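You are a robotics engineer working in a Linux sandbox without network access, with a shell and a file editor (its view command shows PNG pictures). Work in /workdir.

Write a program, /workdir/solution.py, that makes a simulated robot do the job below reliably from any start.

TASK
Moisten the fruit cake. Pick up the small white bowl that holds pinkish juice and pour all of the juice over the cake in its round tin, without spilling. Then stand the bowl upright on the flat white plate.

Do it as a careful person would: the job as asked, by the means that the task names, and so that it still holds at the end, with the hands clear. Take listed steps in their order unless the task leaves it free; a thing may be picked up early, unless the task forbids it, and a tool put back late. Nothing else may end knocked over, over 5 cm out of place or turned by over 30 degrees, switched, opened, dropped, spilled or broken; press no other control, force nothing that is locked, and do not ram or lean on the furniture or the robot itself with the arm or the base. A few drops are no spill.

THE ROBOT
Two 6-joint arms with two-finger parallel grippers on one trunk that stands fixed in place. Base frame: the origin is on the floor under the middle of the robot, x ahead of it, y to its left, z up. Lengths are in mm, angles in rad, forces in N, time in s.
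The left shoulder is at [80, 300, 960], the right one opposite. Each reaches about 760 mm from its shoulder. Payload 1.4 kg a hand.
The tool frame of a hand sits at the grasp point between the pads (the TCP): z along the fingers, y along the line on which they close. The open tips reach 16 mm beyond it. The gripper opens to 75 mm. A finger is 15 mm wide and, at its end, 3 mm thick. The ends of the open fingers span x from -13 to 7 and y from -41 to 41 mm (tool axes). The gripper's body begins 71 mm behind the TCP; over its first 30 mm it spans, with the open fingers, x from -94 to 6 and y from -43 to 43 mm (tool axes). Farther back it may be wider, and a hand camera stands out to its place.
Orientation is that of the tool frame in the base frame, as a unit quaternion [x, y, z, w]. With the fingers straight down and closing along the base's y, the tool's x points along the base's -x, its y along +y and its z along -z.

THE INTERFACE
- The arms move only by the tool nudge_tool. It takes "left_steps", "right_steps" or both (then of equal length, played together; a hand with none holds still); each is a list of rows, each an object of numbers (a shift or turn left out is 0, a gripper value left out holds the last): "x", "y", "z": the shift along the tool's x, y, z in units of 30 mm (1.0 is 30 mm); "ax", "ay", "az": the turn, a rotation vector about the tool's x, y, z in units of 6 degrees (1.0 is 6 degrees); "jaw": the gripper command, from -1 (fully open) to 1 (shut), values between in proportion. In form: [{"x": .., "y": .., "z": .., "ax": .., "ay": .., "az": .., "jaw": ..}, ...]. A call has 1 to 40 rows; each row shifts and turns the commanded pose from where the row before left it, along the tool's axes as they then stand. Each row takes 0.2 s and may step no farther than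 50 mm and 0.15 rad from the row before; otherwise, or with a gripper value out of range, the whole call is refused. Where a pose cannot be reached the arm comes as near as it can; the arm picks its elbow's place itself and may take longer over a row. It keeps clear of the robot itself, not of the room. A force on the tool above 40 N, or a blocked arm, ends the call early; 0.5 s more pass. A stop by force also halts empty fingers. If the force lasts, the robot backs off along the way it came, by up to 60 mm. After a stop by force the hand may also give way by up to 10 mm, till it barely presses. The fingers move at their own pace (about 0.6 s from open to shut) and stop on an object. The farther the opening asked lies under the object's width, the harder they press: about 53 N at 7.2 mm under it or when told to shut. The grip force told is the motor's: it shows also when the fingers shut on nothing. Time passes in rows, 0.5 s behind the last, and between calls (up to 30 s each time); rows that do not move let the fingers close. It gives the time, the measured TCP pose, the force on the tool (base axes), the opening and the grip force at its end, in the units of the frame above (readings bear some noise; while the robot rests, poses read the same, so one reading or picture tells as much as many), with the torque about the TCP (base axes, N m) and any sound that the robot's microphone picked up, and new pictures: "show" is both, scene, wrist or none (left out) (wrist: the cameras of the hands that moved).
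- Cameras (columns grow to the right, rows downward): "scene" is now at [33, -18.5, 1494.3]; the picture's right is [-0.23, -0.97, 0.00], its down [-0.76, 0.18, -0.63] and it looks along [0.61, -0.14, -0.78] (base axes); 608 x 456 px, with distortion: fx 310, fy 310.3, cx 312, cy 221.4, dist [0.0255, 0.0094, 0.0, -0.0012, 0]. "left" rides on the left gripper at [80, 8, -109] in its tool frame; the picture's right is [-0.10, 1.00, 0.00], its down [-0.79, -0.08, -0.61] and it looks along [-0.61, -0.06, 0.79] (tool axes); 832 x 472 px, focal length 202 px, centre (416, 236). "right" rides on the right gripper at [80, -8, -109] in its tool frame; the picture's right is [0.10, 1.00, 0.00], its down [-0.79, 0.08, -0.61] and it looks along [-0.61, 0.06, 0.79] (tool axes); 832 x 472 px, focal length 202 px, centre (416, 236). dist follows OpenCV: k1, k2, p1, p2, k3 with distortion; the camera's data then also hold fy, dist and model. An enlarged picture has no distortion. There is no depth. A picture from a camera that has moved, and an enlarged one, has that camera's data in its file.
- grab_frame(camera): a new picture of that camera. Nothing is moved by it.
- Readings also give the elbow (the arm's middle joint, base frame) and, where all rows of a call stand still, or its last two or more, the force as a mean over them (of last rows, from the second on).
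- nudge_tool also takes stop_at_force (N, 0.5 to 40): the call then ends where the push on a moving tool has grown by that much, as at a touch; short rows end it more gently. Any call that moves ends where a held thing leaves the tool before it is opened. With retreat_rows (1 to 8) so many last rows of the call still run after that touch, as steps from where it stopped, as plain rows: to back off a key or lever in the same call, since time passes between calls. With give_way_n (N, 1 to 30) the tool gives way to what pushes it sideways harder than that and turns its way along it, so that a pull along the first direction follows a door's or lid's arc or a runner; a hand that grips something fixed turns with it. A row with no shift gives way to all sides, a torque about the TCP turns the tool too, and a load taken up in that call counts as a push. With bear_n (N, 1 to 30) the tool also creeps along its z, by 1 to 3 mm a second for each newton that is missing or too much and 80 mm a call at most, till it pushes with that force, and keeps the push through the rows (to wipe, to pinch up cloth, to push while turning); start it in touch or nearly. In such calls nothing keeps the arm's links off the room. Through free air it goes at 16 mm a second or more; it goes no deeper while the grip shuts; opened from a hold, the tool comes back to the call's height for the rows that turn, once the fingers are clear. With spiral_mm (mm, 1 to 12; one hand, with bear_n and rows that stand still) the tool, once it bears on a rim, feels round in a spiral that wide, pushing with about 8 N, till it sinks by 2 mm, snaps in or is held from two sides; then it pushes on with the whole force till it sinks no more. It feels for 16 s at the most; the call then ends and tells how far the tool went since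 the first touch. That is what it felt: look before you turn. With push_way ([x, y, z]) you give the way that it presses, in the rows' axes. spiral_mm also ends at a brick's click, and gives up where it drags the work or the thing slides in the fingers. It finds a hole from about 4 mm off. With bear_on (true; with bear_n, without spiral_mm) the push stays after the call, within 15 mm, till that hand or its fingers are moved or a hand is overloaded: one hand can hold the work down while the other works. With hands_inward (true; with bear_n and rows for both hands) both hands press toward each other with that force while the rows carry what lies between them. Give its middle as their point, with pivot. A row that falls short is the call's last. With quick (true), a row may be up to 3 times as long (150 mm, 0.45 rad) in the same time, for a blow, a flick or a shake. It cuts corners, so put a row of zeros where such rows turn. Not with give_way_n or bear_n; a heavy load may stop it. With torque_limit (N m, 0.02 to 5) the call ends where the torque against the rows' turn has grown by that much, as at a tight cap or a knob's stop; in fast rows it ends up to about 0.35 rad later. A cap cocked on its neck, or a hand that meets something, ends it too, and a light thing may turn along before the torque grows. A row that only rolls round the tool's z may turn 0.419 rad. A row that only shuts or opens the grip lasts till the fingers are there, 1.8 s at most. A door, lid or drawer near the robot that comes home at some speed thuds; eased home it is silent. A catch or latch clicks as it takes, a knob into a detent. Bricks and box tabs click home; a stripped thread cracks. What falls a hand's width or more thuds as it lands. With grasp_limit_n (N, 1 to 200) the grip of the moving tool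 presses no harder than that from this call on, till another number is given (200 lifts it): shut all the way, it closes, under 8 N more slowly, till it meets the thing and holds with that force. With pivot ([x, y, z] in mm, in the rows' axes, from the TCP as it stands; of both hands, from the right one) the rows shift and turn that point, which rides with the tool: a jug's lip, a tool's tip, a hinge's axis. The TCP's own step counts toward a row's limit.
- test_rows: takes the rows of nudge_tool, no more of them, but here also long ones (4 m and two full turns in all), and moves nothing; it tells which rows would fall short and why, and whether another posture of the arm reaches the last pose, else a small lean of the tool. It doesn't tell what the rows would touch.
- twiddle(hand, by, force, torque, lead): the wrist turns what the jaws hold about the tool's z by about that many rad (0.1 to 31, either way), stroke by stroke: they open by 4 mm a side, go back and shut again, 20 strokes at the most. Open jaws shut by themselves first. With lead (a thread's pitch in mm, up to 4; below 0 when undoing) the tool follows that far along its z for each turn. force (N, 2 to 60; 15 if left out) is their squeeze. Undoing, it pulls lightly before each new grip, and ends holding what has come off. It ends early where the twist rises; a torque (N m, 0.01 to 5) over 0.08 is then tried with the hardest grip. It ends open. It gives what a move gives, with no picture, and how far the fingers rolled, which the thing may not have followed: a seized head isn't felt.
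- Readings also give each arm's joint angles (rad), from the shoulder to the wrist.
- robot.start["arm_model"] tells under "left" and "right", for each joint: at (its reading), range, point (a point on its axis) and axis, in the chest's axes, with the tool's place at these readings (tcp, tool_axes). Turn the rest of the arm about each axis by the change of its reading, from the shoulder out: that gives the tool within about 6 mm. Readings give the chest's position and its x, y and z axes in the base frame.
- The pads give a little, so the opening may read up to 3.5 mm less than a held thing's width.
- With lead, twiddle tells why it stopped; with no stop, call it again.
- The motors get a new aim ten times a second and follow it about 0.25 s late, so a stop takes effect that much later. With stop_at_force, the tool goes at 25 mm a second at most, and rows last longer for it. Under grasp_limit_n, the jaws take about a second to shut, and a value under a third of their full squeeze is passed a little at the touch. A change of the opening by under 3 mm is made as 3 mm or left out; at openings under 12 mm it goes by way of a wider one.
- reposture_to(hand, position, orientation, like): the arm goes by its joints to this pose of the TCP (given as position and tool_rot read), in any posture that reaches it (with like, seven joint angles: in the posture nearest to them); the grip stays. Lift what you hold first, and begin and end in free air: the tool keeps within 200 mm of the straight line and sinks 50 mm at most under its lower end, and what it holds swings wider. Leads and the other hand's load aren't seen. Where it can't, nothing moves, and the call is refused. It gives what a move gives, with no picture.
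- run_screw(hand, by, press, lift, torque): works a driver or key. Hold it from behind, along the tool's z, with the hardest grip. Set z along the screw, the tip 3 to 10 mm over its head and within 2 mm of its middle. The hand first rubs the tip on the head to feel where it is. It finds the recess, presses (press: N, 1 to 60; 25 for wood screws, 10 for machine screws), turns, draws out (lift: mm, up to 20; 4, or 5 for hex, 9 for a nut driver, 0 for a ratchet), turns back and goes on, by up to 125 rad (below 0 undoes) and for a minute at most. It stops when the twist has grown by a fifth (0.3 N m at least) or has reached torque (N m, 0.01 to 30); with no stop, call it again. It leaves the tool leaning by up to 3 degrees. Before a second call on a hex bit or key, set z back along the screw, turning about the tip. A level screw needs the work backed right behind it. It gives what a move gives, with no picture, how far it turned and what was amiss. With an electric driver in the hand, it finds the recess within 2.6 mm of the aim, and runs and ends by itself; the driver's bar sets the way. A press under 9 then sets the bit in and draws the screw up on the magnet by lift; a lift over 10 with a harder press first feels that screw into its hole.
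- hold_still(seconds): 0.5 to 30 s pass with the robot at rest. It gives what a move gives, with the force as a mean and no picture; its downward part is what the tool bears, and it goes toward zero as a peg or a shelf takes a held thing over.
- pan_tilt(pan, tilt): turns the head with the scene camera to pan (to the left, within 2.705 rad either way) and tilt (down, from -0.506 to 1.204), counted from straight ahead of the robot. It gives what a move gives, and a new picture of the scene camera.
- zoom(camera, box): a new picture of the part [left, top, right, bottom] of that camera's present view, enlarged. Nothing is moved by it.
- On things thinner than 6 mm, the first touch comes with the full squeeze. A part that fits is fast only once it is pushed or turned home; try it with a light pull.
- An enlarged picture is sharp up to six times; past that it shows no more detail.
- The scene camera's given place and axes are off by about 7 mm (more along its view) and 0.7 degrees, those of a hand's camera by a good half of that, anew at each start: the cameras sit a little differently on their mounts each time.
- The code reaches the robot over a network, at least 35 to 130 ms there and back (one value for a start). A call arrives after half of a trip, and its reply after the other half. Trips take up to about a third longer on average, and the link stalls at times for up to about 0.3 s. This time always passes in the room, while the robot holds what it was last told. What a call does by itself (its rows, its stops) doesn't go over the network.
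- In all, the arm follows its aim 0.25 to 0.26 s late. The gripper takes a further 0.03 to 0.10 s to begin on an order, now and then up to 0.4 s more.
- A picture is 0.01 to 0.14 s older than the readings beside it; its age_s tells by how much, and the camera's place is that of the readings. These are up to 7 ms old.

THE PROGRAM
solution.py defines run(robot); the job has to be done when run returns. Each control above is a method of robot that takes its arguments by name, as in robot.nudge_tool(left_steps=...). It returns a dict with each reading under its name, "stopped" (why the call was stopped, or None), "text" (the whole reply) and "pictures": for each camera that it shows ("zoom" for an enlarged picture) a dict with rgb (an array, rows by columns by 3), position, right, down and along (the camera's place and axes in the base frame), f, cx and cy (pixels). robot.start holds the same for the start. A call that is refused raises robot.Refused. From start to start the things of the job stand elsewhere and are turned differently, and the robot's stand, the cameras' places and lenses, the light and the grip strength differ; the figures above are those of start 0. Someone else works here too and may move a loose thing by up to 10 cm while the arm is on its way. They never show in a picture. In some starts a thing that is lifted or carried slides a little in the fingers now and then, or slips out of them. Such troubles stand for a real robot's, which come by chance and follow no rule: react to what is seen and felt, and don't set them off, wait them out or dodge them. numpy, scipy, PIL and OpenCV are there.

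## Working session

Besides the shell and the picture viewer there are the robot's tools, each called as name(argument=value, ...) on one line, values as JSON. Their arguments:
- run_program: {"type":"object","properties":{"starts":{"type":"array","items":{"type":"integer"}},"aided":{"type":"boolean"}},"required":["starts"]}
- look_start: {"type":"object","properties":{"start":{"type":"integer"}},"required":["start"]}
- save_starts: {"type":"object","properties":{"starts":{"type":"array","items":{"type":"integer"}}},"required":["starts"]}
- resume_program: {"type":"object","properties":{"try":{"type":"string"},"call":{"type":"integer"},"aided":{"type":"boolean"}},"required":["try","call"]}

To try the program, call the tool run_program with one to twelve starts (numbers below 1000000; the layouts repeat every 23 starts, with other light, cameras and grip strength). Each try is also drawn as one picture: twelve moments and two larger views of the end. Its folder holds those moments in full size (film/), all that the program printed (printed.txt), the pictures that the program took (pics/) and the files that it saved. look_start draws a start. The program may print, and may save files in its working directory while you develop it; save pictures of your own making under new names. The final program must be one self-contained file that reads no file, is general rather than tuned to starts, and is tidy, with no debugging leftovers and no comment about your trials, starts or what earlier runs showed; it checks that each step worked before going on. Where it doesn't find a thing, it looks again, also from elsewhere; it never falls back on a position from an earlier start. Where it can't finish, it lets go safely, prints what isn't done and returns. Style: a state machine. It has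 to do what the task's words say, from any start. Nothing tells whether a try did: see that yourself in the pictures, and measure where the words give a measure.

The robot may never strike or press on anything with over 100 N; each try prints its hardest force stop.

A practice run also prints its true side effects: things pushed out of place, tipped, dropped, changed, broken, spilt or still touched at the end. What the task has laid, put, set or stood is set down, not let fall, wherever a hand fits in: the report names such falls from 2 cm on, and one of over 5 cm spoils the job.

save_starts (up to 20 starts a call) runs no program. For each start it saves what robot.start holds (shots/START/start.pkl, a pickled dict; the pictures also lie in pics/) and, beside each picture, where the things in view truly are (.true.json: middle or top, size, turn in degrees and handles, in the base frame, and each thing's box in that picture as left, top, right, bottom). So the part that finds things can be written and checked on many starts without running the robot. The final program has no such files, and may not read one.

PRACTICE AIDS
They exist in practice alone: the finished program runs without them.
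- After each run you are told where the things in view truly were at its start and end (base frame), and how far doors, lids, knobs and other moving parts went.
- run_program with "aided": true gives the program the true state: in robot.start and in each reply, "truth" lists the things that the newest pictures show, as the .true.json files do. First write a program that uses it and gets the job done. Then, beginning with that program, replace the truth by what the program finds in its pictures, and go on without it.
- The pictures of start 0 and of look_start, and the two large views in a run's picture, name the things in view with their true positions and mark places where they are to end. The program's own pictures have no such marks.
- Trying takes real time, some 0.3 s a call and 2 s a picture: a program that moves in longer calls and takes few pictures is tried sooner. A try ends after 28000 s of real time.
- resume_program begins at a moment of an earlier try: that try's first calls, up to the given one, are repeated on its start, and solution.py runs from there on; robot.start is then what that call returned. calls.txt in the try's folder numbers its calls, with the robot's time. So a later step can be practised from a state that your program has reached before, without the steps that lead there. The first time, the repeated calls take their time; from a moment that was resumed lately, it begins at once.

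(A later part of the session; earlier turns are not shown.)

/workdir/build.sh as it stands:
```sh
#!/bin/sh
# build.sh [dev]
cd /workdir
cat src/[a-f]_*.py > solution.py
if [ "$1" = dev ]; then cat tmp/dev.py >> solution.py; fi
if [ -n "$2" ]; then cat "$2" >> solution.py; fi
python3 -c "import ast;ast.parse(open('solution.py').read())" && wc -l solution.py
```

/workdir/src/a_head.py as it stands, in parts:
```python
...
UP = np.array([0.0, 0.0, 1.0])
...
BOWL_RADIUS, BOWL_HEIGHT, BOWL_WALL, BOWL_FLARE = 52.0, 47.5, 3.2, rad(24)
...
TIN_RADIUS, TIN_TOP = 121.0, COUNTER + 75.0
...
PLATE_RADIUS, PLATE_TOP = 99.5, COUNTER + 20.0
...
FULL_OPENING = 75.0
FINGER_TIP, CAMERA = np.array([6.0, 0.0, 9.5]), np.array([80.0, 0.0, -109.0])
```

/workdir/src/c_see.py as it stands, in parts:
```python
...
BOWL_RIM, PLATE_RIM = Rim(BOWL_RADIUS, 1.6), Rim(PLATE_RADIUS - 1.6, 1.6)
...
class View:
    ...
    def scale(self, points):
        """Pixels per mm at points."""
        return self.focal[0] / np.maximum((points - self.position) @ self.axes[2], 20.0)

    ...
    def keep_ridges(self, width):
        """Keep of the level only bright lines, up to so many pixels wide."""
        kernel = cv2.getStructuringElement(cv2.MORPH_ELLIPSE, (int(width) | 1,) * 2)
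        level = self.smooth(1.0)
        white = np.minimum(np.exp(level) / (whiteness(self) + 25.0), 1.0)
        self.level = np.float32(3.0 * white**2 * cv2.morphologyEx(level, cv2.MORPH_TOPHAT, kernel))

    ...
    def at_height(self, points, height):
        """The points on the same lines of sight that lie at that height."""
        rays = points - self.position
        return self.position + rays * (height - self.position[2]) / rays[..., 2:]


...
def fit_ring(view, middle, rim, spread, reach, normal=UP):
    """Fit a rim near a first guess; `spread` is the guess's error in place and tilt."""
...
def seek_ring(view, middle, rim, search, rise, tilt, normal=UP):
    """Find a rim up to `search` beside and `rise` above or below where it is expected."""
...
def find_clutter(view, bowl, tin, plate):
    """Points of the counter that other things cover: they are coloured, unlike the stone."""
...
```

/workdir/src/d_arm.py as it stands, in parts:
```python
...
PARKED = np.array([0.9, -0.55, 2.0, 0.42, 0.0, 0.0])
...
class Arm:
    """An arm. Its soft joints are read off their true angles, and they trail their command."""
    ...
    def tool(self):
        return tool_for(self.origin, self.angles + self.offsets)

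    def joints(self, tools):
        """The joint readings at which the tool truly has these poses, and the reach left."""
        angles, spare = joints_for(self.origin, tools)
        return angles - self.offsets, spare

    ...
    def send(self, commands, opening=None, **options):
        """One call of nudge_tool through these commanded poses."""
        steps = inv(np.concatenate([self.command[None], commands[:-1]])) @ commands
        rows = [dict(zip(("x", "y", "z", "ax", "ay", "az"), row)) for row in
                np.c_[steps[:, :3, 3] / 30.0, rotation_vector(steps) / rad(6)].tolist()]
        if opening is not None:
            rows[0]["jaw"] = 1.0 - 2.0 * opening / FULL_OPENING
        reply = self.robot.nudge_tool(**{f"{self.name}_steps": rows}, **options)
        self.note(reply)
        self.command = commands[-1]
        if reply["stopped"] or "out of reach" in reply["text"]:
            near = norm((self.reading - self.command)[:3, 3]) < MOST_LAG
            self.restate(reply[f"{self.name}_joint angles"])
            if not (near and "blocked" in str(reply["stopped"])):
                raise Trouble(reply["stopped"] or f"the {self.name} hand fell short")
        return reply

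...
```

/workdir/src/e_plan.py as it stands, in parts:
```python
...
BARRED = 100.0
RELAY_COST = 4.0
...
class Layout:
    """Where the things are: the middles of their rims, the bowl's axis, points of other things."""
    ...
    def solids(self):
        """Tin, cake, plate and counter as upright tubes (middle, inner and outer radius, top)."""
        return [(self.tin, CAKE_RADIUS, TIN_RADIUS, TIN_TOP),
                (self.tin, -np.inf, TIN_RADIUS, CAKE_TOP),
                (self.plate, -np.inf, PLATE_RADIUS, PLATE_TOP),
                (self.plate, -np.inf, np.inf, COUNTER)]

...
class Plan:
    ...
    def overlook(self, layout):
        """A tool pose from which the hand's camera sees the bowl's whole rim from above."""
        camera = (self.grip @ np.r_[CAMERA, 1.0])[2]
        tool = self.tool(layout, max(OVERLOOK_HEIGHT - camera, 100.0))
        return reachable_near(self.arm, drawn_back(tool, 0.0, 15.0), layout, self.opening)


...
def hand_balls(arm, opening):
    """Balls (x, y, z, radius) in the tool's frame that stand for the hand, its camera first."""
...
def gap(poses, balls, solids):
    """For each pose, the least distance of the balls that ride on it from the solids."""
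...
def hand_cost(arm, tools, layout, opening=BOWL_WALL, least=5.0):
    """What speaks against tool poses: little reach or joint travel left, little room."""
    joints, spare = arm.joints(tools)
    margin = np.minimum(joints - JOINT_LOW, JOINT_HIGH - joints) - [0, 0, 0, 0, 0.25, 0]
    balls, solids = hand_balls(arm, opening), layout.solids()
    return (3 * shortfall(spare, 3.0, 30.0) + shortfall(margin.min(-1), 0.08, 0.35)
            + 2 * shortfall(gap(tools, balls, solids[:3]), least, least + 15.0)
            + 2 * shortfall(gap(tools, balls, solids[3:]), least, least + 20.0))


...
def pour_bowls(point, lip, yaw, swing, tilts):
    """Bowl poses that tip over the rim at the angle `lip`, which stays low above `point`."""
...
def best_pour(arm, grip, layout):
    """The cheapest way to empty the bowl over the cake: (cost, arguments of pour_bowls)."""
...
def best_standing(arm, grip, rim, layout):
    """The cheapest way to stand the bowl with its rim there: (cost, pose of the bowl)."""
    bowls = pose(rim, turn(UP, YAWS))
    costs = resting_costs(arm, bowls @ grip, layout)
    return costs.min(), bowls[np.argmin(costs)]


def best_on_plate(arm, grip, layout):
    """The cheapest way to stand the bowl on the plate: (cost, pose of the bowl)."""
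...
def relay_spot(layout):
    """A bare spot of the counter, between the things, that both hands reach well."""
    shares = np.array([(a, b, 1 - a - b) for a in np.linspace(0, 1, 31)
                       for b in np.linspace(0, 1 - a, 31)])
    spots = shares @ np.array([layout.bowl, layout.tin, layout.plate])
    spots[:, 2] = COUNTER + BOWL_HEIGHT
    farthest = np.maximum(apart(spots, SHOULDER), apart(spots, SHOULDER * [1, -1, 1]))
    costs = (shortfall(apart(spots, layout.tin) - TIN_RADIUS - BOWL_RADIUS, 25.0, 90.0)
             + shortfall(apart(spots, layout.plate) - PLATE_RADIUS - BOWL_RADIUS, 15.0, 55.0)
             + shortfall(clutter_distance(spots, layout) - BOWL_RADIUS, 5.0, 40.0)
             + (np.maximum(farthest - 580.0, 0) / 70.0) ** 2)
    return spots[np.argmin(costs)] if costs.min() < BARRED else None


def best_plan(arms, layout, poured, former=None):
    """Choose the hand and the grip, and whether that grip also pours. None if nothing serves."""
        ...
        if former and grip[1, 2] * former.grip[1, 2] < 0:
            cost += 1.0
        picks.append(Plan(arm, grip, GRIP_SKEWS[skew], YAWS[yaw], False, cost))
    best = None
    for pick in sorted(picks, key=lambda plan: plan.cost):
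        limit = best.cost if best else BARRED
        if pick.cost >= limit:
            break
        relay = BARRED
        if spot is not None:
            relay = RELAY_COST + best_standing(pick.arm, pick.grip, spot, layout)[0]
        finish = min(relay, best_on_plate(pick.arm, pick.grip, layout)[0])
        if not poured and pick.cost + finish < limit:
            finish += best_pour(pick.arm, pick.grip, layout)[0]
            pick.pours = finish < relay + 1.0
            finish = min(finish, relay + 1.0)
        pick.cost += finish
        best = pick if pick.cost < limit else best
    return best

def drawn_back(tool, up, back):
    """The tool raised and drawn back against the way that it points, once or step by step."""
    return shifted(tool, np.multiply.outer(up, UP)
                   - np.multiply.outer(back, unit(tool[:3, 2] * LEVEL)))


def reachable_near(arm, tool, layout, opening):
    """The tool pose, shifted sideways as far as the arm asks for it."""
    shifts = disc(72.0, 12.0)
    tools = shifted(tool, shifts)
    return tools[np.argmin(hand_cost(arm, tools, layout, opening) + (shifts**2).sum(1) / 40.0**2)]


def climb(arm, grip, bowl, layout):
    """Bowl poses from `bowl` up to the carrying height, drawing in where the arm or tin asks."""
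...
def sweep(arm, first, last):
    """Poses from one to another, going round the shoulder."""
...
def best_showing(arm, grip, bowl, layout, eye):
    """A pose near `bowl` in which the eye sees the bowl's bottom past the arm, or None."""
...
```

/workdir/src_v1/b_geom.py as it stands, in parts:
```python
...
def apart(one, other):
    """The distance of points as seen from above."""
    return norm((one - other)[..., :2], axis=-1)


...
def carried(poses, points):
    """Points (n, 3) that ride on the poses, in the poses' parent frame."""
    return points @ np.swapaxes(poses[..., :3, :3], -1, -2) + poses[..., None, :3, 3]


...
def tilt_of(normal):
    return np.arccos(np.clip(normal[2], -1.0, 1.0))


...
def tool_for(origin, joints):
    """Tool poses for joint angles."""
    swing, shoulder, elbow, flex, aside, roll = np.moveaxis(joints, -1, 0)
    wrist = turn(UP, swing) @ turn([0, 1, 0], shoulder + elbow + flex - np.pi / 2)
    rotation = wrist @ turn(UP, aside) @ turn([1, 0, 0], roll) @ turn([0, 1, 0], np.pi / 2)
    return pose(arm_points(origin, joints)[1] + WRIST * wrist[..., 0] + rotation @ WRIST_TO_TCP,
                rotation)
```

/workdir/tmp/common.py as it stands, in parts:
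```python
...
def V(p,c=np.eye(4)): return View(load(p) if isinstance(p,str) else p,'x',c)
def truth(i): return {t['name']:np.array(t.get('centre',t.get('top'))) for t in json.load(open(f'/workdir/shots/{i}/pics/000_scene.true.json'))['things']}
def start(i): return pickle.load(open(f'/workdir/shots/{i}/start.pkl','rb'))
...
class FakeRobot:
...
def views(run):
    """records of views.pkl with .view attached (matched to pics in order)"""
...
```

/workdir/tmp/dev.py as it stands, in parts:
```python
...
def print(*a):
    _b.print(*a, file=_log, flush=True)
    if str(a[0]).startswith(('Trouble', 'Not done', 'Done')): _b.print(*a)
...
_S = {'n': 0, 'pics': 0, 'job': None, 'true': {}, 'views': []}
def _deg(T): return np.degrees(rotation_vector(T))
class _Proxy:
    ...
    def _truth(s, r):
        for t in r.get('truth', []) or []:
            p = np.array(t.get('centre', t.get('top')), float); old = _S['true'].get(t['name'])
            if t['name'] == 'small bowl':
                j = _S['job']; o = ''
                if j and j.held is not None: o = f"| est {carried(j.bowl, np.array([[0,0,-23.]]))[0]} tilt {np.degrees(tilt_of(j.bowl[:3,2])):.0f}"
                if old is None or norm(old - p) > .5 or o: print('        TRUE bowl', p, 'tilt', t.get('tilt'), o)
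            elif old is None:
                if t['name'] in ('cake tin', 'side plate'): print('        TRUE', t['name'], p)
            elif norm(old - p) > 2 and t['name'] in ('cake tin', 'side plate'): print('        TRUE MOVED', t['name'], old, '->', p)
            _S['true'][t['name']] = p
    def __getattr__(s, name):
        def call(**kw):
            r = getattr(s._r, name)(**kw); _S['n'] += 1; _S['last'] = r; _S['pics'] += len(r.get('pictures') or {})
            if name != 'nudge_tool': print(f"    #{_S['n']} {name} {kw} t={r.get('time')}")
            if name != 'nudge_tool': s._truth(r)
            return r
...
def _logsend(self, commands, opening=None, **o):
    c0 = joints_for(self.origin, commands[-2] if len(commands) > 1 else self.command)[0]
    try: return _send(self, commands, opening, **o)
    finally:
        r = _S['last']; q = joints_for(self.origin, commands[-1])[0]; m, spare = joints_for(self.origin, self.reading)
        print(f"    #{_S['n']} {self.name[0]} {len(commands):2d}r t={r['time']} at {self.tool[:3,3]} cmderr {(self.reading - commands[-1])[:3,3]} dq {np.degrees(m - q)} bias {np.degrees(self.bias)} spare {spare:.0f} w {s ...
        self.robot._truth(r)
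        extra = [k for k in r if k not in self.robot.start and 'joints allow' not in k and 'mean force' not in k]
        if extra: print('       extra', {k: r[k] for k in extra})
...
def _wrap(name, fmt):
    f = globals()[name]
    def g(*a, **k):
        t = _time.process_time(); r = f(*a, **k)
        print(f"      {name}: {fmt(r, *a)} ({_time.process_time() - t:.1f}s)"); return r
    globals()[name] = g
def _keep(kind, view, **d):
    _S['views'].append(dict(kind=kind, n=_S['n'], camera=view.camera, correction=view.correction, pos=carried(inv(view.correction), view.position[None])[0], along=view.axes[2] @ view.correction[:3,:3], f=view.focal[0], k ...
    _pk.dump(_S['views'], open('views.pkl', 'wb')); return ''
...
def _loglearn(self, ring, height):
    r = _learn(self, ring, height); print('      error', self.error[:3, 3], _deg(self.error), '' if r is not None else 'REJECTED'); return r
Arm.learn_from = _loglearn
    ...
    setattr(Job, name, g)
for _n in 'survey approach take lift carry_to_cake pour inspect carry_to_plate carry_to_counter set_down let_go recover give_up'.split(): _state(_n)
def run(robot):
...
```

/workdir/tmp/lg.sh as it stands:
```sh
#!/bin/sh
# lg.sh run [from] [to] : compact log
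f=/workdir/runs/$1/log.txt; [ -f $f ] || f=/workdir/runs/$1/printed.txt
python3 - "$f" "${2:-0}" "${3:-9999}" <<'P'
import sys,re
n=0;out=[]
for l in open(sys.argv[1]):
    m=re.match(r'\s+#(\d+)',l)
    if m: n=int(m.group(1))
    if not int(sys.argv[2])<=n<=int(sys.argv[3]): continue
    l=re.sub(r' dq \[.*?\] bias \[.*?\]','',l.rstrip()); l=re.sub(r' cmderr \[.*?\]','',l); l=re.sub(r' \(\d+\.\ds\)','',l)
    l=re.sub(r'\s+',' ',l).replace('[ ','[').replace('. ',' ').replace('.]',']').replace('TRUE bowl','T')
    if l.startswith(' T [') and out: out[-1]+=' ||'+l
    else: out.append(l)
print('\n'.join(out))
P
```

```bash
cd /workdir && python3 - <<'E'
def sub(path, old, new, count=1):
    s=open(path).read()
    assert s.count(old)>=1,(path,old)
    open(path,'w').write(s.replace(old,new,count))
p='/workdir/src/e_plan.py'
sub(p,'return spots[np.argmin(costs)] if costs.min() < BARRED else None','return spots[np.argmin(costs)]')
sub(p,'''        relay = BARRED
        if spot is not None:
            relay = RELAY_COST + best_standing(pick.arm, pick.grip, spot, layout)[0]
''','''        relay = RELAY_COST + best_standing(pick.arm, pick.grip, spot, layout)[0]
''')
sub('src/d_arm.py','rows[0]["jaw"] = 1.0 - 2.0 * opening / FULL_OPENING','rows[0]["jaw"] = max(1.0 - 2.0 * opening / FULL_OPENING, -1.0)')
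p='tmp/dev.py'
s=open(p).read()
import re
s=re.sub(r"_wrap\('fit_held_bowl'.*\n", '''def _still(r, v, m, n, rim, least):
    g = fit_ring(v, m, rim, (5.0, 0.015), max(4.0, 5.0 * v.scale(m)), n)
    return f"{r} R{rim.radius:.0f} off {g.middle - m} flat {v.at_height(g.middle, m[2]) - m} sup {g.support:.2f}" + _keep('still', v, middle=g.middle, normal=g.normal, radius=rim.radius, guess=m, clear=np.packbits(v.clear > .5))
_wrap('still_there', _still)
_wrap('seek_tilted_rings', lambda rs, v, *a: [f"{r.middle} n {np.degrees(r.normal[:2])} sup {r.support:.2f}" for r in rs])
''', s)
s=s.replace("print('      error', self.error[:3, 3], _deg(self.error), ''","print('      offsets', np.degrees(self.offsets), 'middle', r, ''")
s=s.replace("carry_to_cake pour","carry_to_cake seek_tin pour")
s=s.replace("""o = f"| est {carried(j.bowl, np.array([[0,0,-23.]]))[0]} tilt""","""o = f"| est {carried(j.bowl, np.array([[0,0,-23.]]))[0]} tilt""")
s=s.replace("extra = [k for k in r if k not in self.robot.start and","extra = [k for k in r if k not in self.robot.start and 'stop' not in k and")
s=s.replace("""print(f"    #{_S['n']} {name} {kw} t={r.get('time')}")""","""print(f"    #{_S['n']} {name} {kw if name != 'reposture_to' else (np.array(kw['position']), np.array(r[kw['hand'] + '_position']), r['stopped'])} t={r.get('time')}")""")
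open(p,'w').write(s)
E
cat > tmp/t8.py <<'E'
exec(open('tmp/common.py').read())
r=FakeRobot(0);arms=[Arm(r,'left',1.),Arm(r,'right',-1.)]
def lowest(a,A,B,L,op=44):
    q=np.linspace(a.joints(A)[0],a.joints(B)[0],40);T=tool_for(a.origin,q)
    return gap(T,hand_balls(a,op),L.solids()).min()
for i in range(23):
    T=truth(i);v=V(start(i)['pictures']['scene'])
    L=Layout(np.r_[T['small bowl'][:2],947.5],UP,np.r_[T['cake tin'][:2],TIN_TOP],np.r_[T['side plate'][:2],PLATE_TOP],None);L.clutter=find_clutter(v,L.bowl,L.tin,L.plate)
    t0=time.time();p=best_plan(arms,L,False)
    if p is None: print(i,'NONE');continue
    a=p.arm
    park=tool_for(a.origin,PARKED*[a.side,1,1,1,1,1])
    G=p.tool(L);look=p.overlook(L);cam=carried(look,CAMERA[None])[0]-L.bowl
    o=f"{i} {a.name} f{np.sign(p.grip[1,2]):.0f} lean {abs(np.degrees(np.arcsin(p.grip[1,2]))):.0f} skew {np.degrees(p.skew):.0f} pours {p.pours} cost {p.cost:.1f} | cam {norm(cam[:2]):.0f},{cam[2]:.0f} c {hand_cost(a,look,L,44):.1f} gap {lowest(a,park,look,L):.0f} desc spare {a.joints(p.tool(L,[100,60,30.,0]))[1]}"
    top=climb(a,p.grip,G@inv(p.grip),L)
    o+=f" climb {hand_cost(a,top@p.grip,L).max():.1f}"
    c,pp=best_pour(a,p.grip,L);cur=top[-1]
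    if p.pours:
        b=pour_bowls(*pp,0.);o+=f" >cake {hand_cost(a,sweep(a,cur,b)@p.grip,L).max():.1f} pour {c:.1f}";cur=b
        s=best_showing(a,p.grip,b,L,v.position);o+=f" show {None if s is None else round(np.degrees(tilt_of(s[:3,2])))}";cur=b if s is None else s
    c,rest=best_on_plate(a,p.grip,L)
    if c<BARRED and p.pours:
        w=climb(a,p.grip,rest,L);ov=reachable_near(a,drawn_back(w[-1]@p.grip,0,70),L,3)@inv(p.grip)
        o+=f" >plate {hand_cost(a,sweep(a,cur,ov)@p.grip,L).max():.1f} back {apart(ov[:3,3],w[-1][:3,3]):.0f} rest {c:.1f}"
    else: o+=f" relay {relay_spot(L)}"
    print(o,f"{time.time()-t0:.1f}s")
E
python3 tmp/t8.py
```

```text
0 right f1 lean 46 skew 0 pours True cost 1.7 | cam 214,125 c 0.0 gap 87 desc spare [151.7 164.7 171.1 174.5] climb 0.0 >cake 0.0 pour 0.1 show 25 >plate 0.0 back 70 rest 1.4 0.8s
1 right f-1 lean 54 skew 0 pours True cost 1.7 | cam 220,125 c 0.0 gap 86 desc spare [33.4 35.4 34.3 30.9] climb 0.6 >cake 0.6 pour 0.1 show 19 >plate 0.0 back 70 rest 1.5 0.2s
2 right f-1 lean 54 skew 0 pours True cost 1.8 | cam 220,125 c 0.0 gap 85 desc spare [27.5 30.1 29.4 26.4] climb 0.4 >cake 0.4 pour 0.1 show 17 >plate 0.0 back 70 rest 1.5 0.5s
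3 right f-1 lean 46 skew 0 pours True cost 1.7 | cam 214,125 c 0.0 gap 90 desc spare [147.7 161.  167.7 171.4] climb 0.0 >cake 0.0 pour 0.1 show 19 >plate 0.0 back 70 rest 1.4 0.7s
4 right f-1 lean 46 skew 0 pours True cost 1.7 | cam 214,125 c 0.0 gap 94 desc spare [127.2 137.8 142.5 144.4] climb 0.0 >cake 0.0 pour 0.2 show 26 >plate 0.0 back 70 rest 1.4 0.8s
5 right f-1 lean 54 skew 0 pours True cost 1.8 | cam 220,125 c 0.0 gap 136 desc spare [53.5 56.4 55.9 53. ] climb 0.3 >cake 0.3 pour 0.3 show 25 >plate 0.1 back 70 rest 1.5 0.9s
6 left f1 lean 54 skew 0 pours True cost 1.8 | cam 220,125 c 0.0 gap 158 desc spare [178.  190.5 196.2 198.7] climb 0.1 >cake 0.0 pour 0.2 show 15 >plate 0.1 back 70 rest 1.5 0.6s
7 right f1 lean 50 skew 0 pours True cost 1.6 | cam 217,125 c 0.0 gap 91 desc spare [167.3 180.4 186.8 190. ] climb 0.0 >cake 0.0 pour 0.1 show 24 >plate 0.0 back 70 rest 1.4 0.8s
8 right f1 lean 50 skew 0 pours True cost 1.7 | cam 217,125 c 0.0 gap 87 desc spare [45.8 49.7 50.  47.9] climb 0.7 >cake 0.7 pour 0.1 show 26 >plate 0.0 back 70 rest 1.4 0.7s
9 right f-1 lean 57 skew 0 pours True cost 4.3 | cam 222,125 c 0.0 gap 98 desc spare [19.4 20.  17.9 13.7] climb 1.6 >cake 0.5 pour 0.1 show 25 >plate 0.0 back 70 rest 2.4 1.1s
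10 right f1 lean 50 skew 0 pours True cost 1.7 | cam 217,125 c 0.0 gap 85 desc spare [107.4 115.4 118.4 118.6] climb 0.0 >cake 0.0 pour 0.1 show 26 >plate 0.0 back 70 rest 1.4 0.9s
11 right f1 lean 46 skew 0 pours True cost 1.7 | cam 214,125 c 0.0 gap 78 desc spare [152.5 165.7 172.1 175.6] climb 0.0 >cake 0.0 pour 0.1 show 21 >plate 0.0 back 70 rest 1.4 0.8s
12 right f-1 lean 57 skew 0 pours True cost 2.4 | cam 222,125 c 0.0 gap 87 desc spare [29.7 30.6 28.8 24.7] climb 0.7 >cake 0.4 pour 0.1 show 21 >plate 0.0 back 70 rest 1.6 0.8s
13 right f-1 lean 50 skew 0 pours True cost 1.7 | cam 217,125 c 0.0 gap 134 desc spare [139.7 150.  154.4 155.9] climb 0.0 >cake 0.0 pour 0.2 show 24 >plate 0.3 back 70 rest 1.4 1.2s
14 left f1 lean 57 skew 14 pours False cost 10.5 | cam 242,125 c 0.0 gap 139 desc spare [10.9 11.7  9.7  5.7] climb 3.0 relay [542.2  22.2 947.5] 0.5s
15 left f-1 lean 46 skew 0 pours False cost 5.1 | cam 214,125 c 0.0 gap 136 desc spare [27.2 31.1 31.4 29.4] climb 0.8 relay [579.5  43.5 947.5] 0.9s
16 right f-1 lean 50 skew 0 pours True cost 1.6 | cam 217,125 c 0.0 gap 99 desc spare [169.5 182.9 189.4 192.7] climb 0.0 >cake 0.0 pour 0.1 show 19 >plate 0.0 back 70 rest 1.4 0.8s
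17 right f-1 lean 46 skew 0 pours True cost 1.6 | cam 214,125 c 0.0 gap 95 desc spare [140.1 152.  157.6 160.2] climb 0.0 >cake 0.0 pour 0.1 show 25 >plate 0.0 back 70 rest 1.4 0.8s
18 right f1 lean 46 skew 0 pours True cost 1.7 | cam 214,125 c 0.0 gap 82 desc spare [134.9 146.3 151.5 153.8] climb 0.0 >cake 0.0 pour 0.1 show 20 >plate 0.0 back 70 rest 1.4 0.8s
19 right f-1 lean 50 skew 0 pours True cost 1.7 | cam 217,125 c 0.0 gap 93 desc spare [28.9 31.8 31.4 28.8] climb 0.5 >cake 0.5 pour 0.1 show 24 >plate 0.0 back 70 rest 1.4 0.7s
20 left f1 lean 57 skew 0 pours True cost 4.0 | cam 231,125 c 0.0 gap 139 desc spare [14.9 16.9 15.9 12.7] climb 1.8 >cake 0.7 pour 0.6 show 12 >plate 0.1 back 70 rest 1.6 0.2s
21 right f-1 lean 50 skew 0 pours True cost 1.7 | cam 217,125 c 0.0 gap 97 desc spare [ 95.9 104.  107.  107.5] climb 0.0 >cake 0.0 pour 0.1 show 23 >plate 0.0 back 70 rest 1.4 0.7s
22 right f-1 lean 46 skew 0 pours True cost 1.6 | cam 214,125 c 0.0 gap 87 desc spare [29.2 33.1 33.5 31.6] climb 0.7 >cake 0.7 pour 0.1 show 25 >plate 0.0 back 70 rest 1.4 0.8s
```

```bash
cd /workdir && python3 - <<'E'
def sub(path, old, new, count=1):
    s=open(path).read()
    assert s.count(old)>=1,(path,old)
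    open(path,'w').write(s.replace(old,new,count))
p='/workdir/src/e_plan.py'
sub(p,'''                (self.plate, -np.inf, PLATE_RADIUS, PLATE_TOP),
''','''                (self.plate, PLATE_RADIUS - 15.0, PLATE_RADIUS, PLATE_TOP),
                (self.plate, -np.inf, PLATE_RADIUS, PLATE_TOP - 6.0),
''')
sub(p,'solids[:3]), least','solids[:-1]), least')
sub(p,'solids[3:]), least','solids[-1:]), least')
E
python3 tmp/t8.py | cut -c1-70; ./build.sh dev
```

```text
0 right f1 lean 46 skew 0 pours True cost 0.6 | cam 214,125 c 0.0 gap 
1 right f-1 lean 54 skew 0 pours True cost 0.6 | cam 220,125 c 0.0 gap
2 right f-1 lean 54 skew 0 pours True cost 0.7 | cam 220,125 c 0.0 gap
3 right f-1 lean 46 skew 0 pours True cost 0.6 | cam 214,125 c 0.0 gap
4 right f-1 lean 54 skew 0 pours True cost 0.6 | cam 220,125 c 0.0 gap
5 right f-1 lean 54 skew 0 pours True cost 0.8 | cam 220,125 c 0.0 gap
6 left f1 lean 54 skew 0 pours True cost 0.7 | cam 220,125 c 0.0 gap 1
7 right f1 lean 50 skew 0 pours True cost 0.6 | cam 217,125 c 0.0 gap 
8 right f1 lean 50 skew 0 pours True cost 0.6 | cam 217,125 c 0.0 gap 
9 right f-1 lean 57 skew 0 pours True cost 3.2 | cam 222,125 c 0.0 gap
10 right f1 lean 50 skew 0 pours True cost 0.6 | cam 217,125 c 0.0 gap
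11 right f1 lean 46 skew 0 pours True cost 0.6 | cam 214,125 c 0.0 gap
12 right f-1 lean 57 skew 0 pours True cost 1.3 | cam 222,125 c 0.0 ga
13 right f-1 lean 50 skew 0 pours True cost 0.7 | cam 217,125 c 0.0 ga
14 left f1 lean 57 skew 14 pours False cost 10.5 | cam 242,125 c 0.0 g
15 left f-1 lean 46 skew 0 pours False cost 5.1 | cam 214,125 c 0.0 ga
16 right f-1 lean 50 skew 0 pours True cost 0.6 | cam 217,125 c 0.0 ga
17 right f-1 lean 46 skew 0 pours True cost 0.6 | cam 214,125 c 0.0 ga
18 right f1 lean 46 skew 0 pours True cost 0.6 | cam 214,125 c 0.0 gap
19 right f-1 lean 50 skew 0 pours True cost 0.6 | cam 217,125 c 0.0 ga
20 left f1 lean 57 skew 0 pours True cost 2.9 | cam 231,125 c 0.0 gap 
21 right f-1 lean 50 skew 0 pours True cost 0.6 | cam 217,125 c 0.0 ga
22 right f-1 lean 46 skew 0 pours True cost 0.6 | cam 214,125 c 0.0 ga
1376 solution.py
```

run_program(starts=[18,14], aided=true)

```text
start 18: the program ran to its end; ended at 123 s after 56 calls; force stops 0; side effects: none; picture: runs/012_start18/film.png
truly, at the start (base frame, mm): small bowl middle [493.0, 9.0, 925.0], turned -95.0 degrees; cake tin middle [396.0, -273.0, 937.0], turned 87.0 degrees; plate top [396.0, 228.0, 906.0], turned 98.0 degrees; side plate middle [396.0, 228.0, 910.0], turned 98.0 degrees; teaspoon middle [430.0, 450.0, 906.0], turned -90.0 degrees; fruit cake middle [393.0, -274.0, 930.0]; top drawer middle [532.0, 450.0, 779.0], slid to 0.0 (shut 0.0, open 475.0); pastry brush middle [662.0, 155.0, 906.0], turned 4.0 degrees
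truly, at the end (base frame, mm): small bowl middle [403.0, 241.0, 931.0], turned -79.0 degrees; cake tin middle [396.0, -273.0, 937.0], turned 87.0 degrees; plate top [396.0, 228.0, 906.0], turned 98.0 degrees; teaspoon middle [430.0, 450.0, 906.0], turned -90.0 degrees; fruit cake middle [393.0, -274.0, 930.0]; side plate middle [396.0, 228.0, 910.0], turned 98.0 degrees; top drawer middle [532.0, 450.0, 779.0], slid to 0.0 (shut 0.0, open 475.0)
truly, parts that move: top drawer slides from 0 (shut) to 475 (open) mm: 0 at the start, 0 to 0 on the way, 0 at the end; second drawer slides from 0 (shut) to 475 (open) mm: 0 at the start, 0 to 0 on the way, 0 at the end
Done: the juice is on the cake and the bowl stands on the plate.

start 14: the program ran to its end; ended at 66 s after 26 calls; force stops 0; side effects: none; picture: runs/012_start14/film.png
truly, at the start (base frame, mm): small bowl middle [747.0, 37.0, 925.0], turned -21.0 degrees; cake tin middle [587.0, -247.0, 937.0], turned -102.0 degrees; plate top [508.0, 228.0, 906.0], turned -176.0 degrees; side plate middle [508.0, 228.0, 910.0], turned -176.0 degrees; teaspoon middle [530.0, 449.0, 906.0], turned -90.0 degrees; fruit cake middle [588.0, -247.0, 930.0]; top drawer middle [632.0, 450.0, 779.0], slid to 0.0 (shut 0.0, open 475.0); right middle cupboard door middle [434.0, -299.0, 511.0], turned to 0.0 degrees (shut 0.0, open 108.0); second drawer middle [632.0, 450.0, 635.0], slid to 0.0 (shut 0.0, open 475.0)
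truly, at the end (base frame, mm): small bowl middle [747.0, 37.0, 925.0], turned -21.0 degrees; cake tin middle [587.0, -247.0, 937.0], turned -102.0 degrees; plate top [508.0, 228.0, 906.0], turned -176.0 degrees; teaspoon middle [530.0, 449.0, 906.0], turned -90.0 degrees
truly, parts that move: top drawer slides from 0 (shut) to 475 (open) mm: 0 at the start, 0 to 0 on the way, 0 at the end; right middle cupboard door turns from 0 (shut) to 108 (open) degrees: 0 at the start, 0 to 0 on the way, 0 at the end; second drawer slides from 0 (shut) to 475 (open) mm: 0 at the start, 0 to 0 on the way, 0 at the end
Trouble in approach: the bowl is not where it was seen
Trouble in approach: the bowl is not where it was seen
Trouble in approach: the bowl is not where it was seen
Not done: the juice has not been poured over the cake.
Not done: the bowl does not stand upright on the plate.
```

```bash
cd /workdir && tmp/lg.sh 012_start18 7; tmp/lg.sh 012_start14 7 16; cat tmp/rings.py; python3 tmp/rings.py 012_start14:11 012_start18:11 012_start18:14
```

```text
 #7 pan_tilt {'pan': 0.0, 'tilt': 0.85} t=13.1
 seek_ring: R118 [399.3 -267.2 957.2] off [-4.7 4.8 -17.8] tilt [0.2 -0.6] sup 0.98
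 find_plate: [392.5 233.1 920 ]
 #8 zoom {'camera': 'scene', 'box': [260, 196, 353, 265]} t=None
 seek_ring: R52 [496.1 15.7 934.5] off [11.9 -0.6 -14.8] tilt [0.3 -0.5] sup 1.00
 juice_share: 0.394 wall 1.00
== approach
 best_plan: right finger 1.0 lean 46 skew 0 yaw 280 pours True cost 0.62
 #9 r 18r t=21.2 at [435.7 -70.5 1057.5] spare 137 w 44.0 F 1
 #10 r 1r t=22.1 at [435.4 -70 1057.6] spare 137 w 44.0 F 4
 #11 zoom {'camera': 'right', 'box': [267, 6, 624, 208]} t=None
 seek_ring: R52 [495 22.5 965.6] off [9.4 7.1 18.1] tilt [-1.5 -2.7] sup 0.98
 offsets [0.1 0.5 0.6 1.5 -0.7 -1.6] middle [488 13.7 947.5]
 best_plan: right finger 1.0 lean 46 skew 0 yaw 275 pours True cost 0.62
== take
 #12 r 8r t=25.2 at [468 -46.1 1003.1] spare 144 w 44.0 F 2
 #13 r 2r t=26.3 at [467.8 -45.3 995.7] spare 147 w 44.0 F 2
 #14 r 1r t=27.2 at [467.7 -45.2 995.6] spare 147 w 44.0 F 2
 still_there: True R52 off [-3.6 -3.8 0.8] flat [-1.9 -2.8 0 ] sup 1.00
 #15 r 10r t=30.1 at [491.4 -32.6 936.4] spare 154 w 44.0 F 2
 #16 r 6r t=32.1 at [490.6 -33.3 933.3] spare 155 w 5.9 F 3 || T [495 13 925] tilt 2
== lift
 #17 r 7r t=34.2 at [484.7 -36.9 936.6] spare 146 w 5.9 F 7 || T [488 9 926] tilt 5 | est [480.1 9.3 924.3] tilt 4
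 #18 r 6r t=36.0 at [488.1 -35.4 957.5] spare 141 w 5.9 F 3 || T [492 10 947] tilt 3 | est [483.9 10.9 945.6] tilt 2
 #19 r 9r t=38.5 at [488.8 -35.4 1040.4] spare 96 w 5.9 F 5 || T [492 9 1030] tilt 2 | est [484.7 10.9 1028.7] tilt 1
== carry_to_cake
 #20 r 27r t=44.5 at [440.8 -348.2 1051.8] spare 83 w 5.5 F 6 || T [425 -303 1041] tilt 2 | est [417.8 -308.3 1038.4] tilt 3
 #21 r 6r t=46.4 at [440.3 -347.2 1048 ] spare 80 w 5.5 F 4 || T [424 -302 1039] tilt 3 | est [416.5 -306.1 1034.7] tilt 0
 #22 pan_tilt {'pan': 0.0, 'tilt': 0.85} t=47.6 || T [424 -302 1039] tilt 3 | est [416.5 -306.1 1034.7] tilt 0
 still_there: True R118 off [10.8 -7.7 -15 ] flat [0.7 -0.3 0 ] sup 0.95
== pour
 #23 r 2r t=48.8 at [439.8 -347.9 1048.8] spare 80 w 5.5 F 3 || T [424 -302 1040] tilt 3 | est [416.1 -306.7 1035.6] tilt 0
 #24 r 32r t=55.9 at [420.4 -315.3 1086.2] spare 161 w 5.5 F 5 || T [414 -296 1043] tilt 49 | est [409.5 -299.5 1040.7] tilt 52
 #25 r 32r t=62.9 at [391 -249.5 1107.4] spare 266 w 5.5 F 3 || T [407 -264 1063] tilt 96 | est [400.7 -267 1062.3] tilt 99
 #26 hold_still {'seconds': 2.5} t=66.1 || T [407 -264 1063] tilt 96 | est [400.7 -267 1062.3] tilt 99
 #27 r 26r t=71.9 at [440.7 -347.5 1048.3] spare 79 w 5.5 F 7 || T [425 -302 1040] tilt 3 | est [416.9 -306.3 1035.1] tilt 0
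== inspect
 #28 pan_tilt {'pan': 0.0, 'tilt': 0.85} t=73.1 || T [425 -302 1040] tilt 3 | est [416.9 -306.3 1035.1] tilt 0
 best_showing: [416.8 -306.3 1070.1] tilt 19
 #29 r 7r t=75.3 at [442.5 -348.7 1074.7] spare 102 w 5.5 F 4 || T [430 -308 1053] tilt 14 | est [422.8 -310.9 1049.7] tilt 17
 #30 zoom {'camera': 'scene', 'box': [387, 177, 501, 263]} t=None || T [430 -308 1053] tilt 14 | est [422.8 -310.9 1049.7] tilt 17
 seek_ring: R52 [433.4 -305 1058.5] off [15.8 2 -13.3] tilt [-12.4 7.2] sup 0.83
 juice_share: 0.000 wall 0.82
== carry_to_plate
 #31 r 24r t=81.4 at [370.1 121.3 1042.3] spare 78 w 5.5 F 10 || T [356 160 1032] tilt 1 | est [345.3 162 1029.2] tilt 2
 #32 r 1r t=82.3 at [369.9 122.2 1043.1] spare 77 w 5.5 F 5 || T [356 161 1032] tilt 1 | est [345.1 162.8 1030 ] tilt 2
 seek_ring: R98 [385.9 232.2 922.6] off [-9 0.8 2.6] tilt [-0 -0.8] sup 1.00
== set_down
 #33 r 10r t=85.3 at [407.7 179.9 1043.2] spare 22 w 5.5 F 10 || T [393 218 1033] tilt 2 | est [382.8 220.6 1030.3] tilt 2
 #34 r 8r t=87.6 at [407.5 187.8 975.2] spare 42 w 5.5 F 8 || T [394 226 963] tilt 2 | est [382.4 228 961.7] tilt 3
 #35 r 4r t=89.0 at [409.9 189.7 989.8] spare 44 w 5.2 F 9 || T [399 230 977] tilt 3 | est [386 230.8 976.6] tilt 1
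 #36 r 2r t=90.1 at [409.3 191.7 992.8] spare 45 w 5.2 F 5 || T [398 232 981] tilt 3 | est [385.6 232.9 979.7] tilt 0
 #37 r 1r t=90.9 at [409.3 191.7 992.9] spare 44 w 5.2 F 5 || T [398 232 981] tilt 3 | est [385.6 233 979.8] tilt 0
 still_there: True R98 off [1.3 -1.7 3.1] flat [4 2.4 0 ] sup 0.91
 #38 r 7r t=93.2 at [409.9 191 970.9] spare 57 w 5.2 F 8 || T [398 233 959] tilt 4 | est [386.1 233 956.3] tilt 1
 #39 r 2r t=94.2 at [409.5 190.7 968.2] spare 58 w 5.2 F 4 || T [397 233 957] tilt 4 | est [385.6 232.7 953.7] tilt 1
 #40 r 2r t=95.3 at [409 190 967.6] spare 59 w 5.2 F 3 || T [397 232 956] tilt 4 | est [385 231.9 952.9] tilt 0
 #41 r 4r t=96.8 at [409.9 190.7 965.6] spare 60 w 5.2 F 6 || T [397 233 955] tilt 4 | est [385.9 232.7 951.2] tilt 1
 #42 r 2r t=97.8 at [409.7 191 962.1] spare 62 w 5.2 F 1 || T [398 233 952] tilt 5 | est [385.6 232.9 947.7] tilt 1
 #43 r 2r t=98.9 at [409.6 190.2 958.7] spare 63 w 5.2 F 1 || T [397 233 948] tilt 4 | est [385.6 232.2 944.2] tilt 1
 #44 r 2r t=99.9 at [409.9 190.7 955.5] spare 65 w 5.2 F 2 || T [398 233 945] tilt 5 | est [385.9 232.7 941.1] tilt 1
 #45 r 2r t=101.0 at [409.4 190.2 951.9] spare 66 w 5.2 F 1 || T [397 233 942] tilt 5 | est [385.3 232.2 937.5] tilt 1
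 #46 r 2r t=102.0 at [409.4 190.9 949.4] spare 67 w 5.2 F 1 || T [398 233 939] tilt 5 | est [385.4 232.9 935 ] tilt 1
 #47 r 2r t=103.0 at [409.6 190.7 944.9] spare 70 w 5.2 F 1 || T [398 233 935] tilt 5 | est [385.6 232.7 930.5] tilt 1
 #48 r 2r t=104.1 at [410.4 191.9 942.5] spare 70 w 5.2 F 2 || T [399 235 933] tilt 5 | est [386.5 234 928.2] tilt 1
 #49 r 2r t=105.1 at [411.7 193.4 942.8] spare 71 w 5.2 F 6 || T [400 237 933] tilt 6 | est [387.8 235.6 929 ] tilt 2
 #50 r 2r t=106.2 at [412.5 195.2 942.2] spare 72 w 5.2 F 2 || T [401 238 933] tilt 6 | est [388.7 237.5 928.4] tilt 3
== let_go
 #51 r 6r t=108.4 at [413.3 196.1 943 ] spare 72 w 44.0 F 2 || T [403 241 931] tilt 0
 #52 r 13r t=111.6 at [402.8 184.6 1016.6] spare 61 w 44.0 F 3
== survey
 #53 r 7r t=113.7 at [391.2 167.8 1047.2] spare 58 w 44.0 F 3
 #54 r 26r t=119.5 at [266.8 -563 1149.5] spare 185 w 75.1 F 5
 #55 pan_tilt {'pan': 0.0, 'tilt': 0.85} t=120.7
 seek_ring: R118 [401.7 -268.8 957.5] off [-2.3 3.2 -17.5] tilt [0.2 -0.6] sup 0.98
 find_plate: [394.8 231.5 920 ]
 #56 zoom {'camera': 'scene', 'box': [170, 221, 271, 298]} t=None
 seek_ring: R52 [409.6 247.8 942.5] off [21.5 11.1 -8.9] tilt [1 -0.8] sup 1.00
 juice_share: 0.000 wall 1.00
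Done: the juice is on the cake and the bowl stands on the plate.
 #7 pan_tilt {'pan': 0.0, 'tilt': 0.85} t=17.2
 seek_ring: R118 [597.3 -245.5 958.6] off [1.3 2.5 -16.4] tilt [0 -0.6] sup 1.00
 find_plate: [510.5 231.8 920 ]
 #8 zoom {'camera': 'scene', 'box': [252, 129, 344, 198]} t=None
 seek_ring: R52 [756.8 39.7 937.5] off [13.8 -0.3 -11.4] tilt [0.5 -0.7] sup 1.00
 juice_share: 0.254 wall 1.00
== approach
 best_plan: left finger 1.0 lean 57 skew 14 yaw 205 pours False cost 9.88
 #9 l 21r t=25.4 at [623.4 69.2 1082.8] spare 30 w 50.0 F 3
 #10 l 1r t=26.2 at [623.4 69.2 1082.7] spare 30 w 50.0 F 7
 #11 zoom {'camera': 'left', 'box': [253, 0, 587, 189]} t=None
 seek_ring: R52 [745.8 42.6 975.8] off [1.9 3.6 28.3] tilt [2.9 -1.7] sup 0.51
Trouble in approach: the bowl is not where it was seen
== recover
== survey
 #12 l 21r t=31.9 at [268.1 562.9 1164.7] spare 184 w 75.0 F 3
 #13 pan_tilt {'pan': 0.0, 'tilt': 0.85} t=32.9
 seek_ring: R118 [597.4 -245.5 958.5] off [1.4 2.5 -16.5] tilt [0 -0.6] sup 1.00
 find_plate: [510.5 231.8 920 ]
 #14 zoom {'camera': 'scene', 'box': [252, 129, 344, 198]} t=None
 seek_ring: R52 [756.9 39.7 937.4] off [13.9 -0.2 -11.5] tilt [0.5 -0.7] sup 1.00
 juice_share: 0.254 wall 1.00
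== approach
 best_plan: left finger 1.0 lean 57 skew 14 yaw 205 pours False cost 9.88
 #15 l 21r t=40.8 at [622.5 69.4 1082.6] spare 30 w 50.0 F 15
 #16 l 1r t=41.6 at [622.6 69.4 1082.5] spare 30 w 50.0 F 7
exec(open('/workdir/tmp/common.py').read())
ims=[]
for a in sys.argv[1:]:
    run,n=a.split(':');vs,pics=views(run)
    for v in vs:
        if v['kind']=='ring' and v['n']==int(n):
            w=V(v['pic'],v['correction'])
            im=draw(w,[w.project(v['middle']+circle(v['radius'],120)@righting(v['normal'])),w.project(v['guess']+circle(v['radius'],40))],None,k=1)
            im=cv2.resize(im,(624,int(624*im.shape[0]/im.shape[1])),interpolation=cv2.INTER_AREA)
            cv2.putText(im,a,(5,20),0,.6,(255,255,0),2); ims.append(im)
save(ims,3)
```

View /workdir/tmp/o.png

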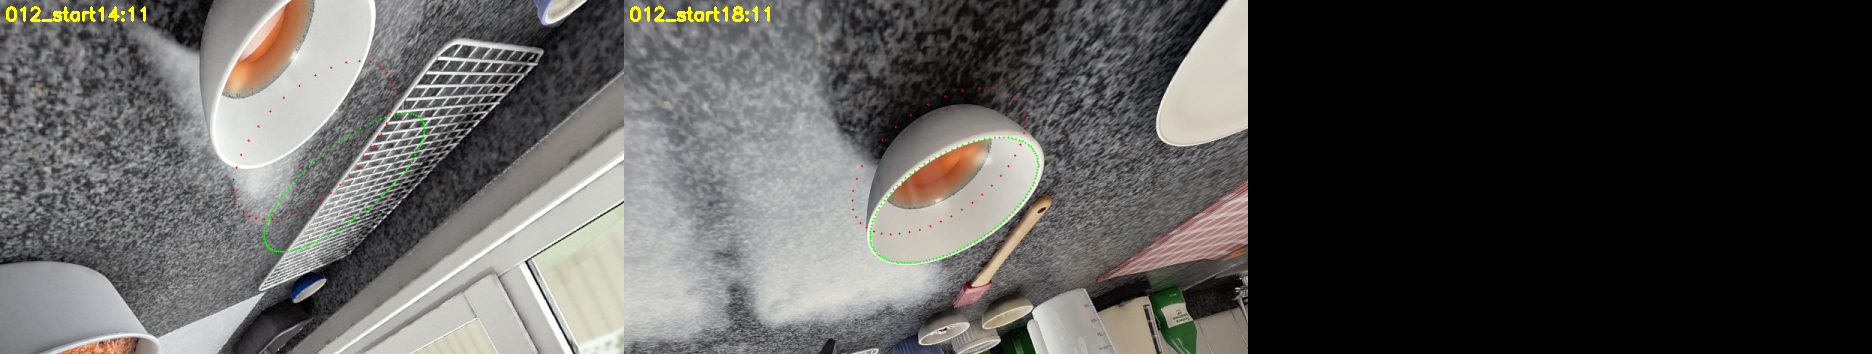

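```bash
cd /workdir && cat > tmp/v2.py <<'E'
exec(open('/workdir/tmp/common.py').read())
for run,n in (('012_start18',11),('012_start14',11)):
    vs,pics=views(run);v=[v for v in vs if v['kind']=='ring' and v['n']==n][0]
    k=pics.index(v['pic'])
    for name,p,r in (('plain',pics[k-1],0),('zoom',pics[k],0),('ridge',pics[k],1)):
        w=V(p,v['correction'])
        if r: w.keep_ridges(2.2*BOWL_WALL*w.scale(v['guess']))
        t=time.time();g=seek_ring(w,v['guess'],BOWL_RIM,70.,50.,.1)
        print(run,name,g.middle-v['guess'],np.degrees(g.normal[:2]),round(g.support,2),round(time.time()-t,1))
E
python3 tmp/v2.py; grep -h -A3 "R52" runs/010_start14/log.txt | grep -E "seek_ring|error" | head -8; cat runs/012_start14/log.txt | grep mount
```

```text
012_start18 plain [ 4.9  4.6 20.4] [-1.5 -2.2] 1.0 0.9
012_start18 zoom [ 5.5  5.4 20.1] [-1.4 -2.3] 0.99 0.9
012_start18 ridge [ 9.4  7.1 18.1] [-1.4 -2.7] 0.99 0.8
012_start14 plain [ -1.2   8.1 -32. ] [ 6.3 -1.5] 1.0 0.8
012_start14 zoom [ -1.2   8.4 -32. ] [ 6.5 -1.3] 1.0 0.8
012_start14 ridge [46.8 -0.2 23.6] [ 4.4 -1.7] 0.59 1.0
      seek_ring: R52 [756.7  39.7 937.5] off [ 13.6  -0.2 -11.4] tilt [ 0.5 -0.6] sup 1.00 (0.4s)
      seek_ring: R52 [744.4  46.3 917.5] off [  0.5   7.2 -30. ] tilt [ 6.9 -1.1] sup 1.00 (0.5s)
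      error [ -8.4  -4.8 -19.4] [-4.  -4.9  2.9] 
      seek_ring: R52 [720.2  41.6 957.2] off [-24.2  -4.7   9.7] tilt [ 4.3 -2.6] sup 0.88 (0.4s)
      seek_ring: R52 [757.1  47.  937.6] off [ 13.7  -0.2 -11.4] tilt [ 0.5 -0.6] sup 1.00 (0.4s)
      seek_ring: R52 [745.2  67.3 942.3] off [ 0.8 21.  -5.2] tilt [ 3.6 -6.4] sup 1.00 (0.7s)
      error [ -7.4  10.6 -23.4] [ 0.5 -6.5 -2.7] 
      seek_ring: R52 [735.3  79.8 963.6] off [-9.8 12.5 16.1] tilt [1.7 6.5] sup 0.76 (0.5s)
      mount_error: [-1.9 -0.3 -1.5] (0.0s)
      mount_error: [-1.7 -2.   2.7] (0.0s)
```

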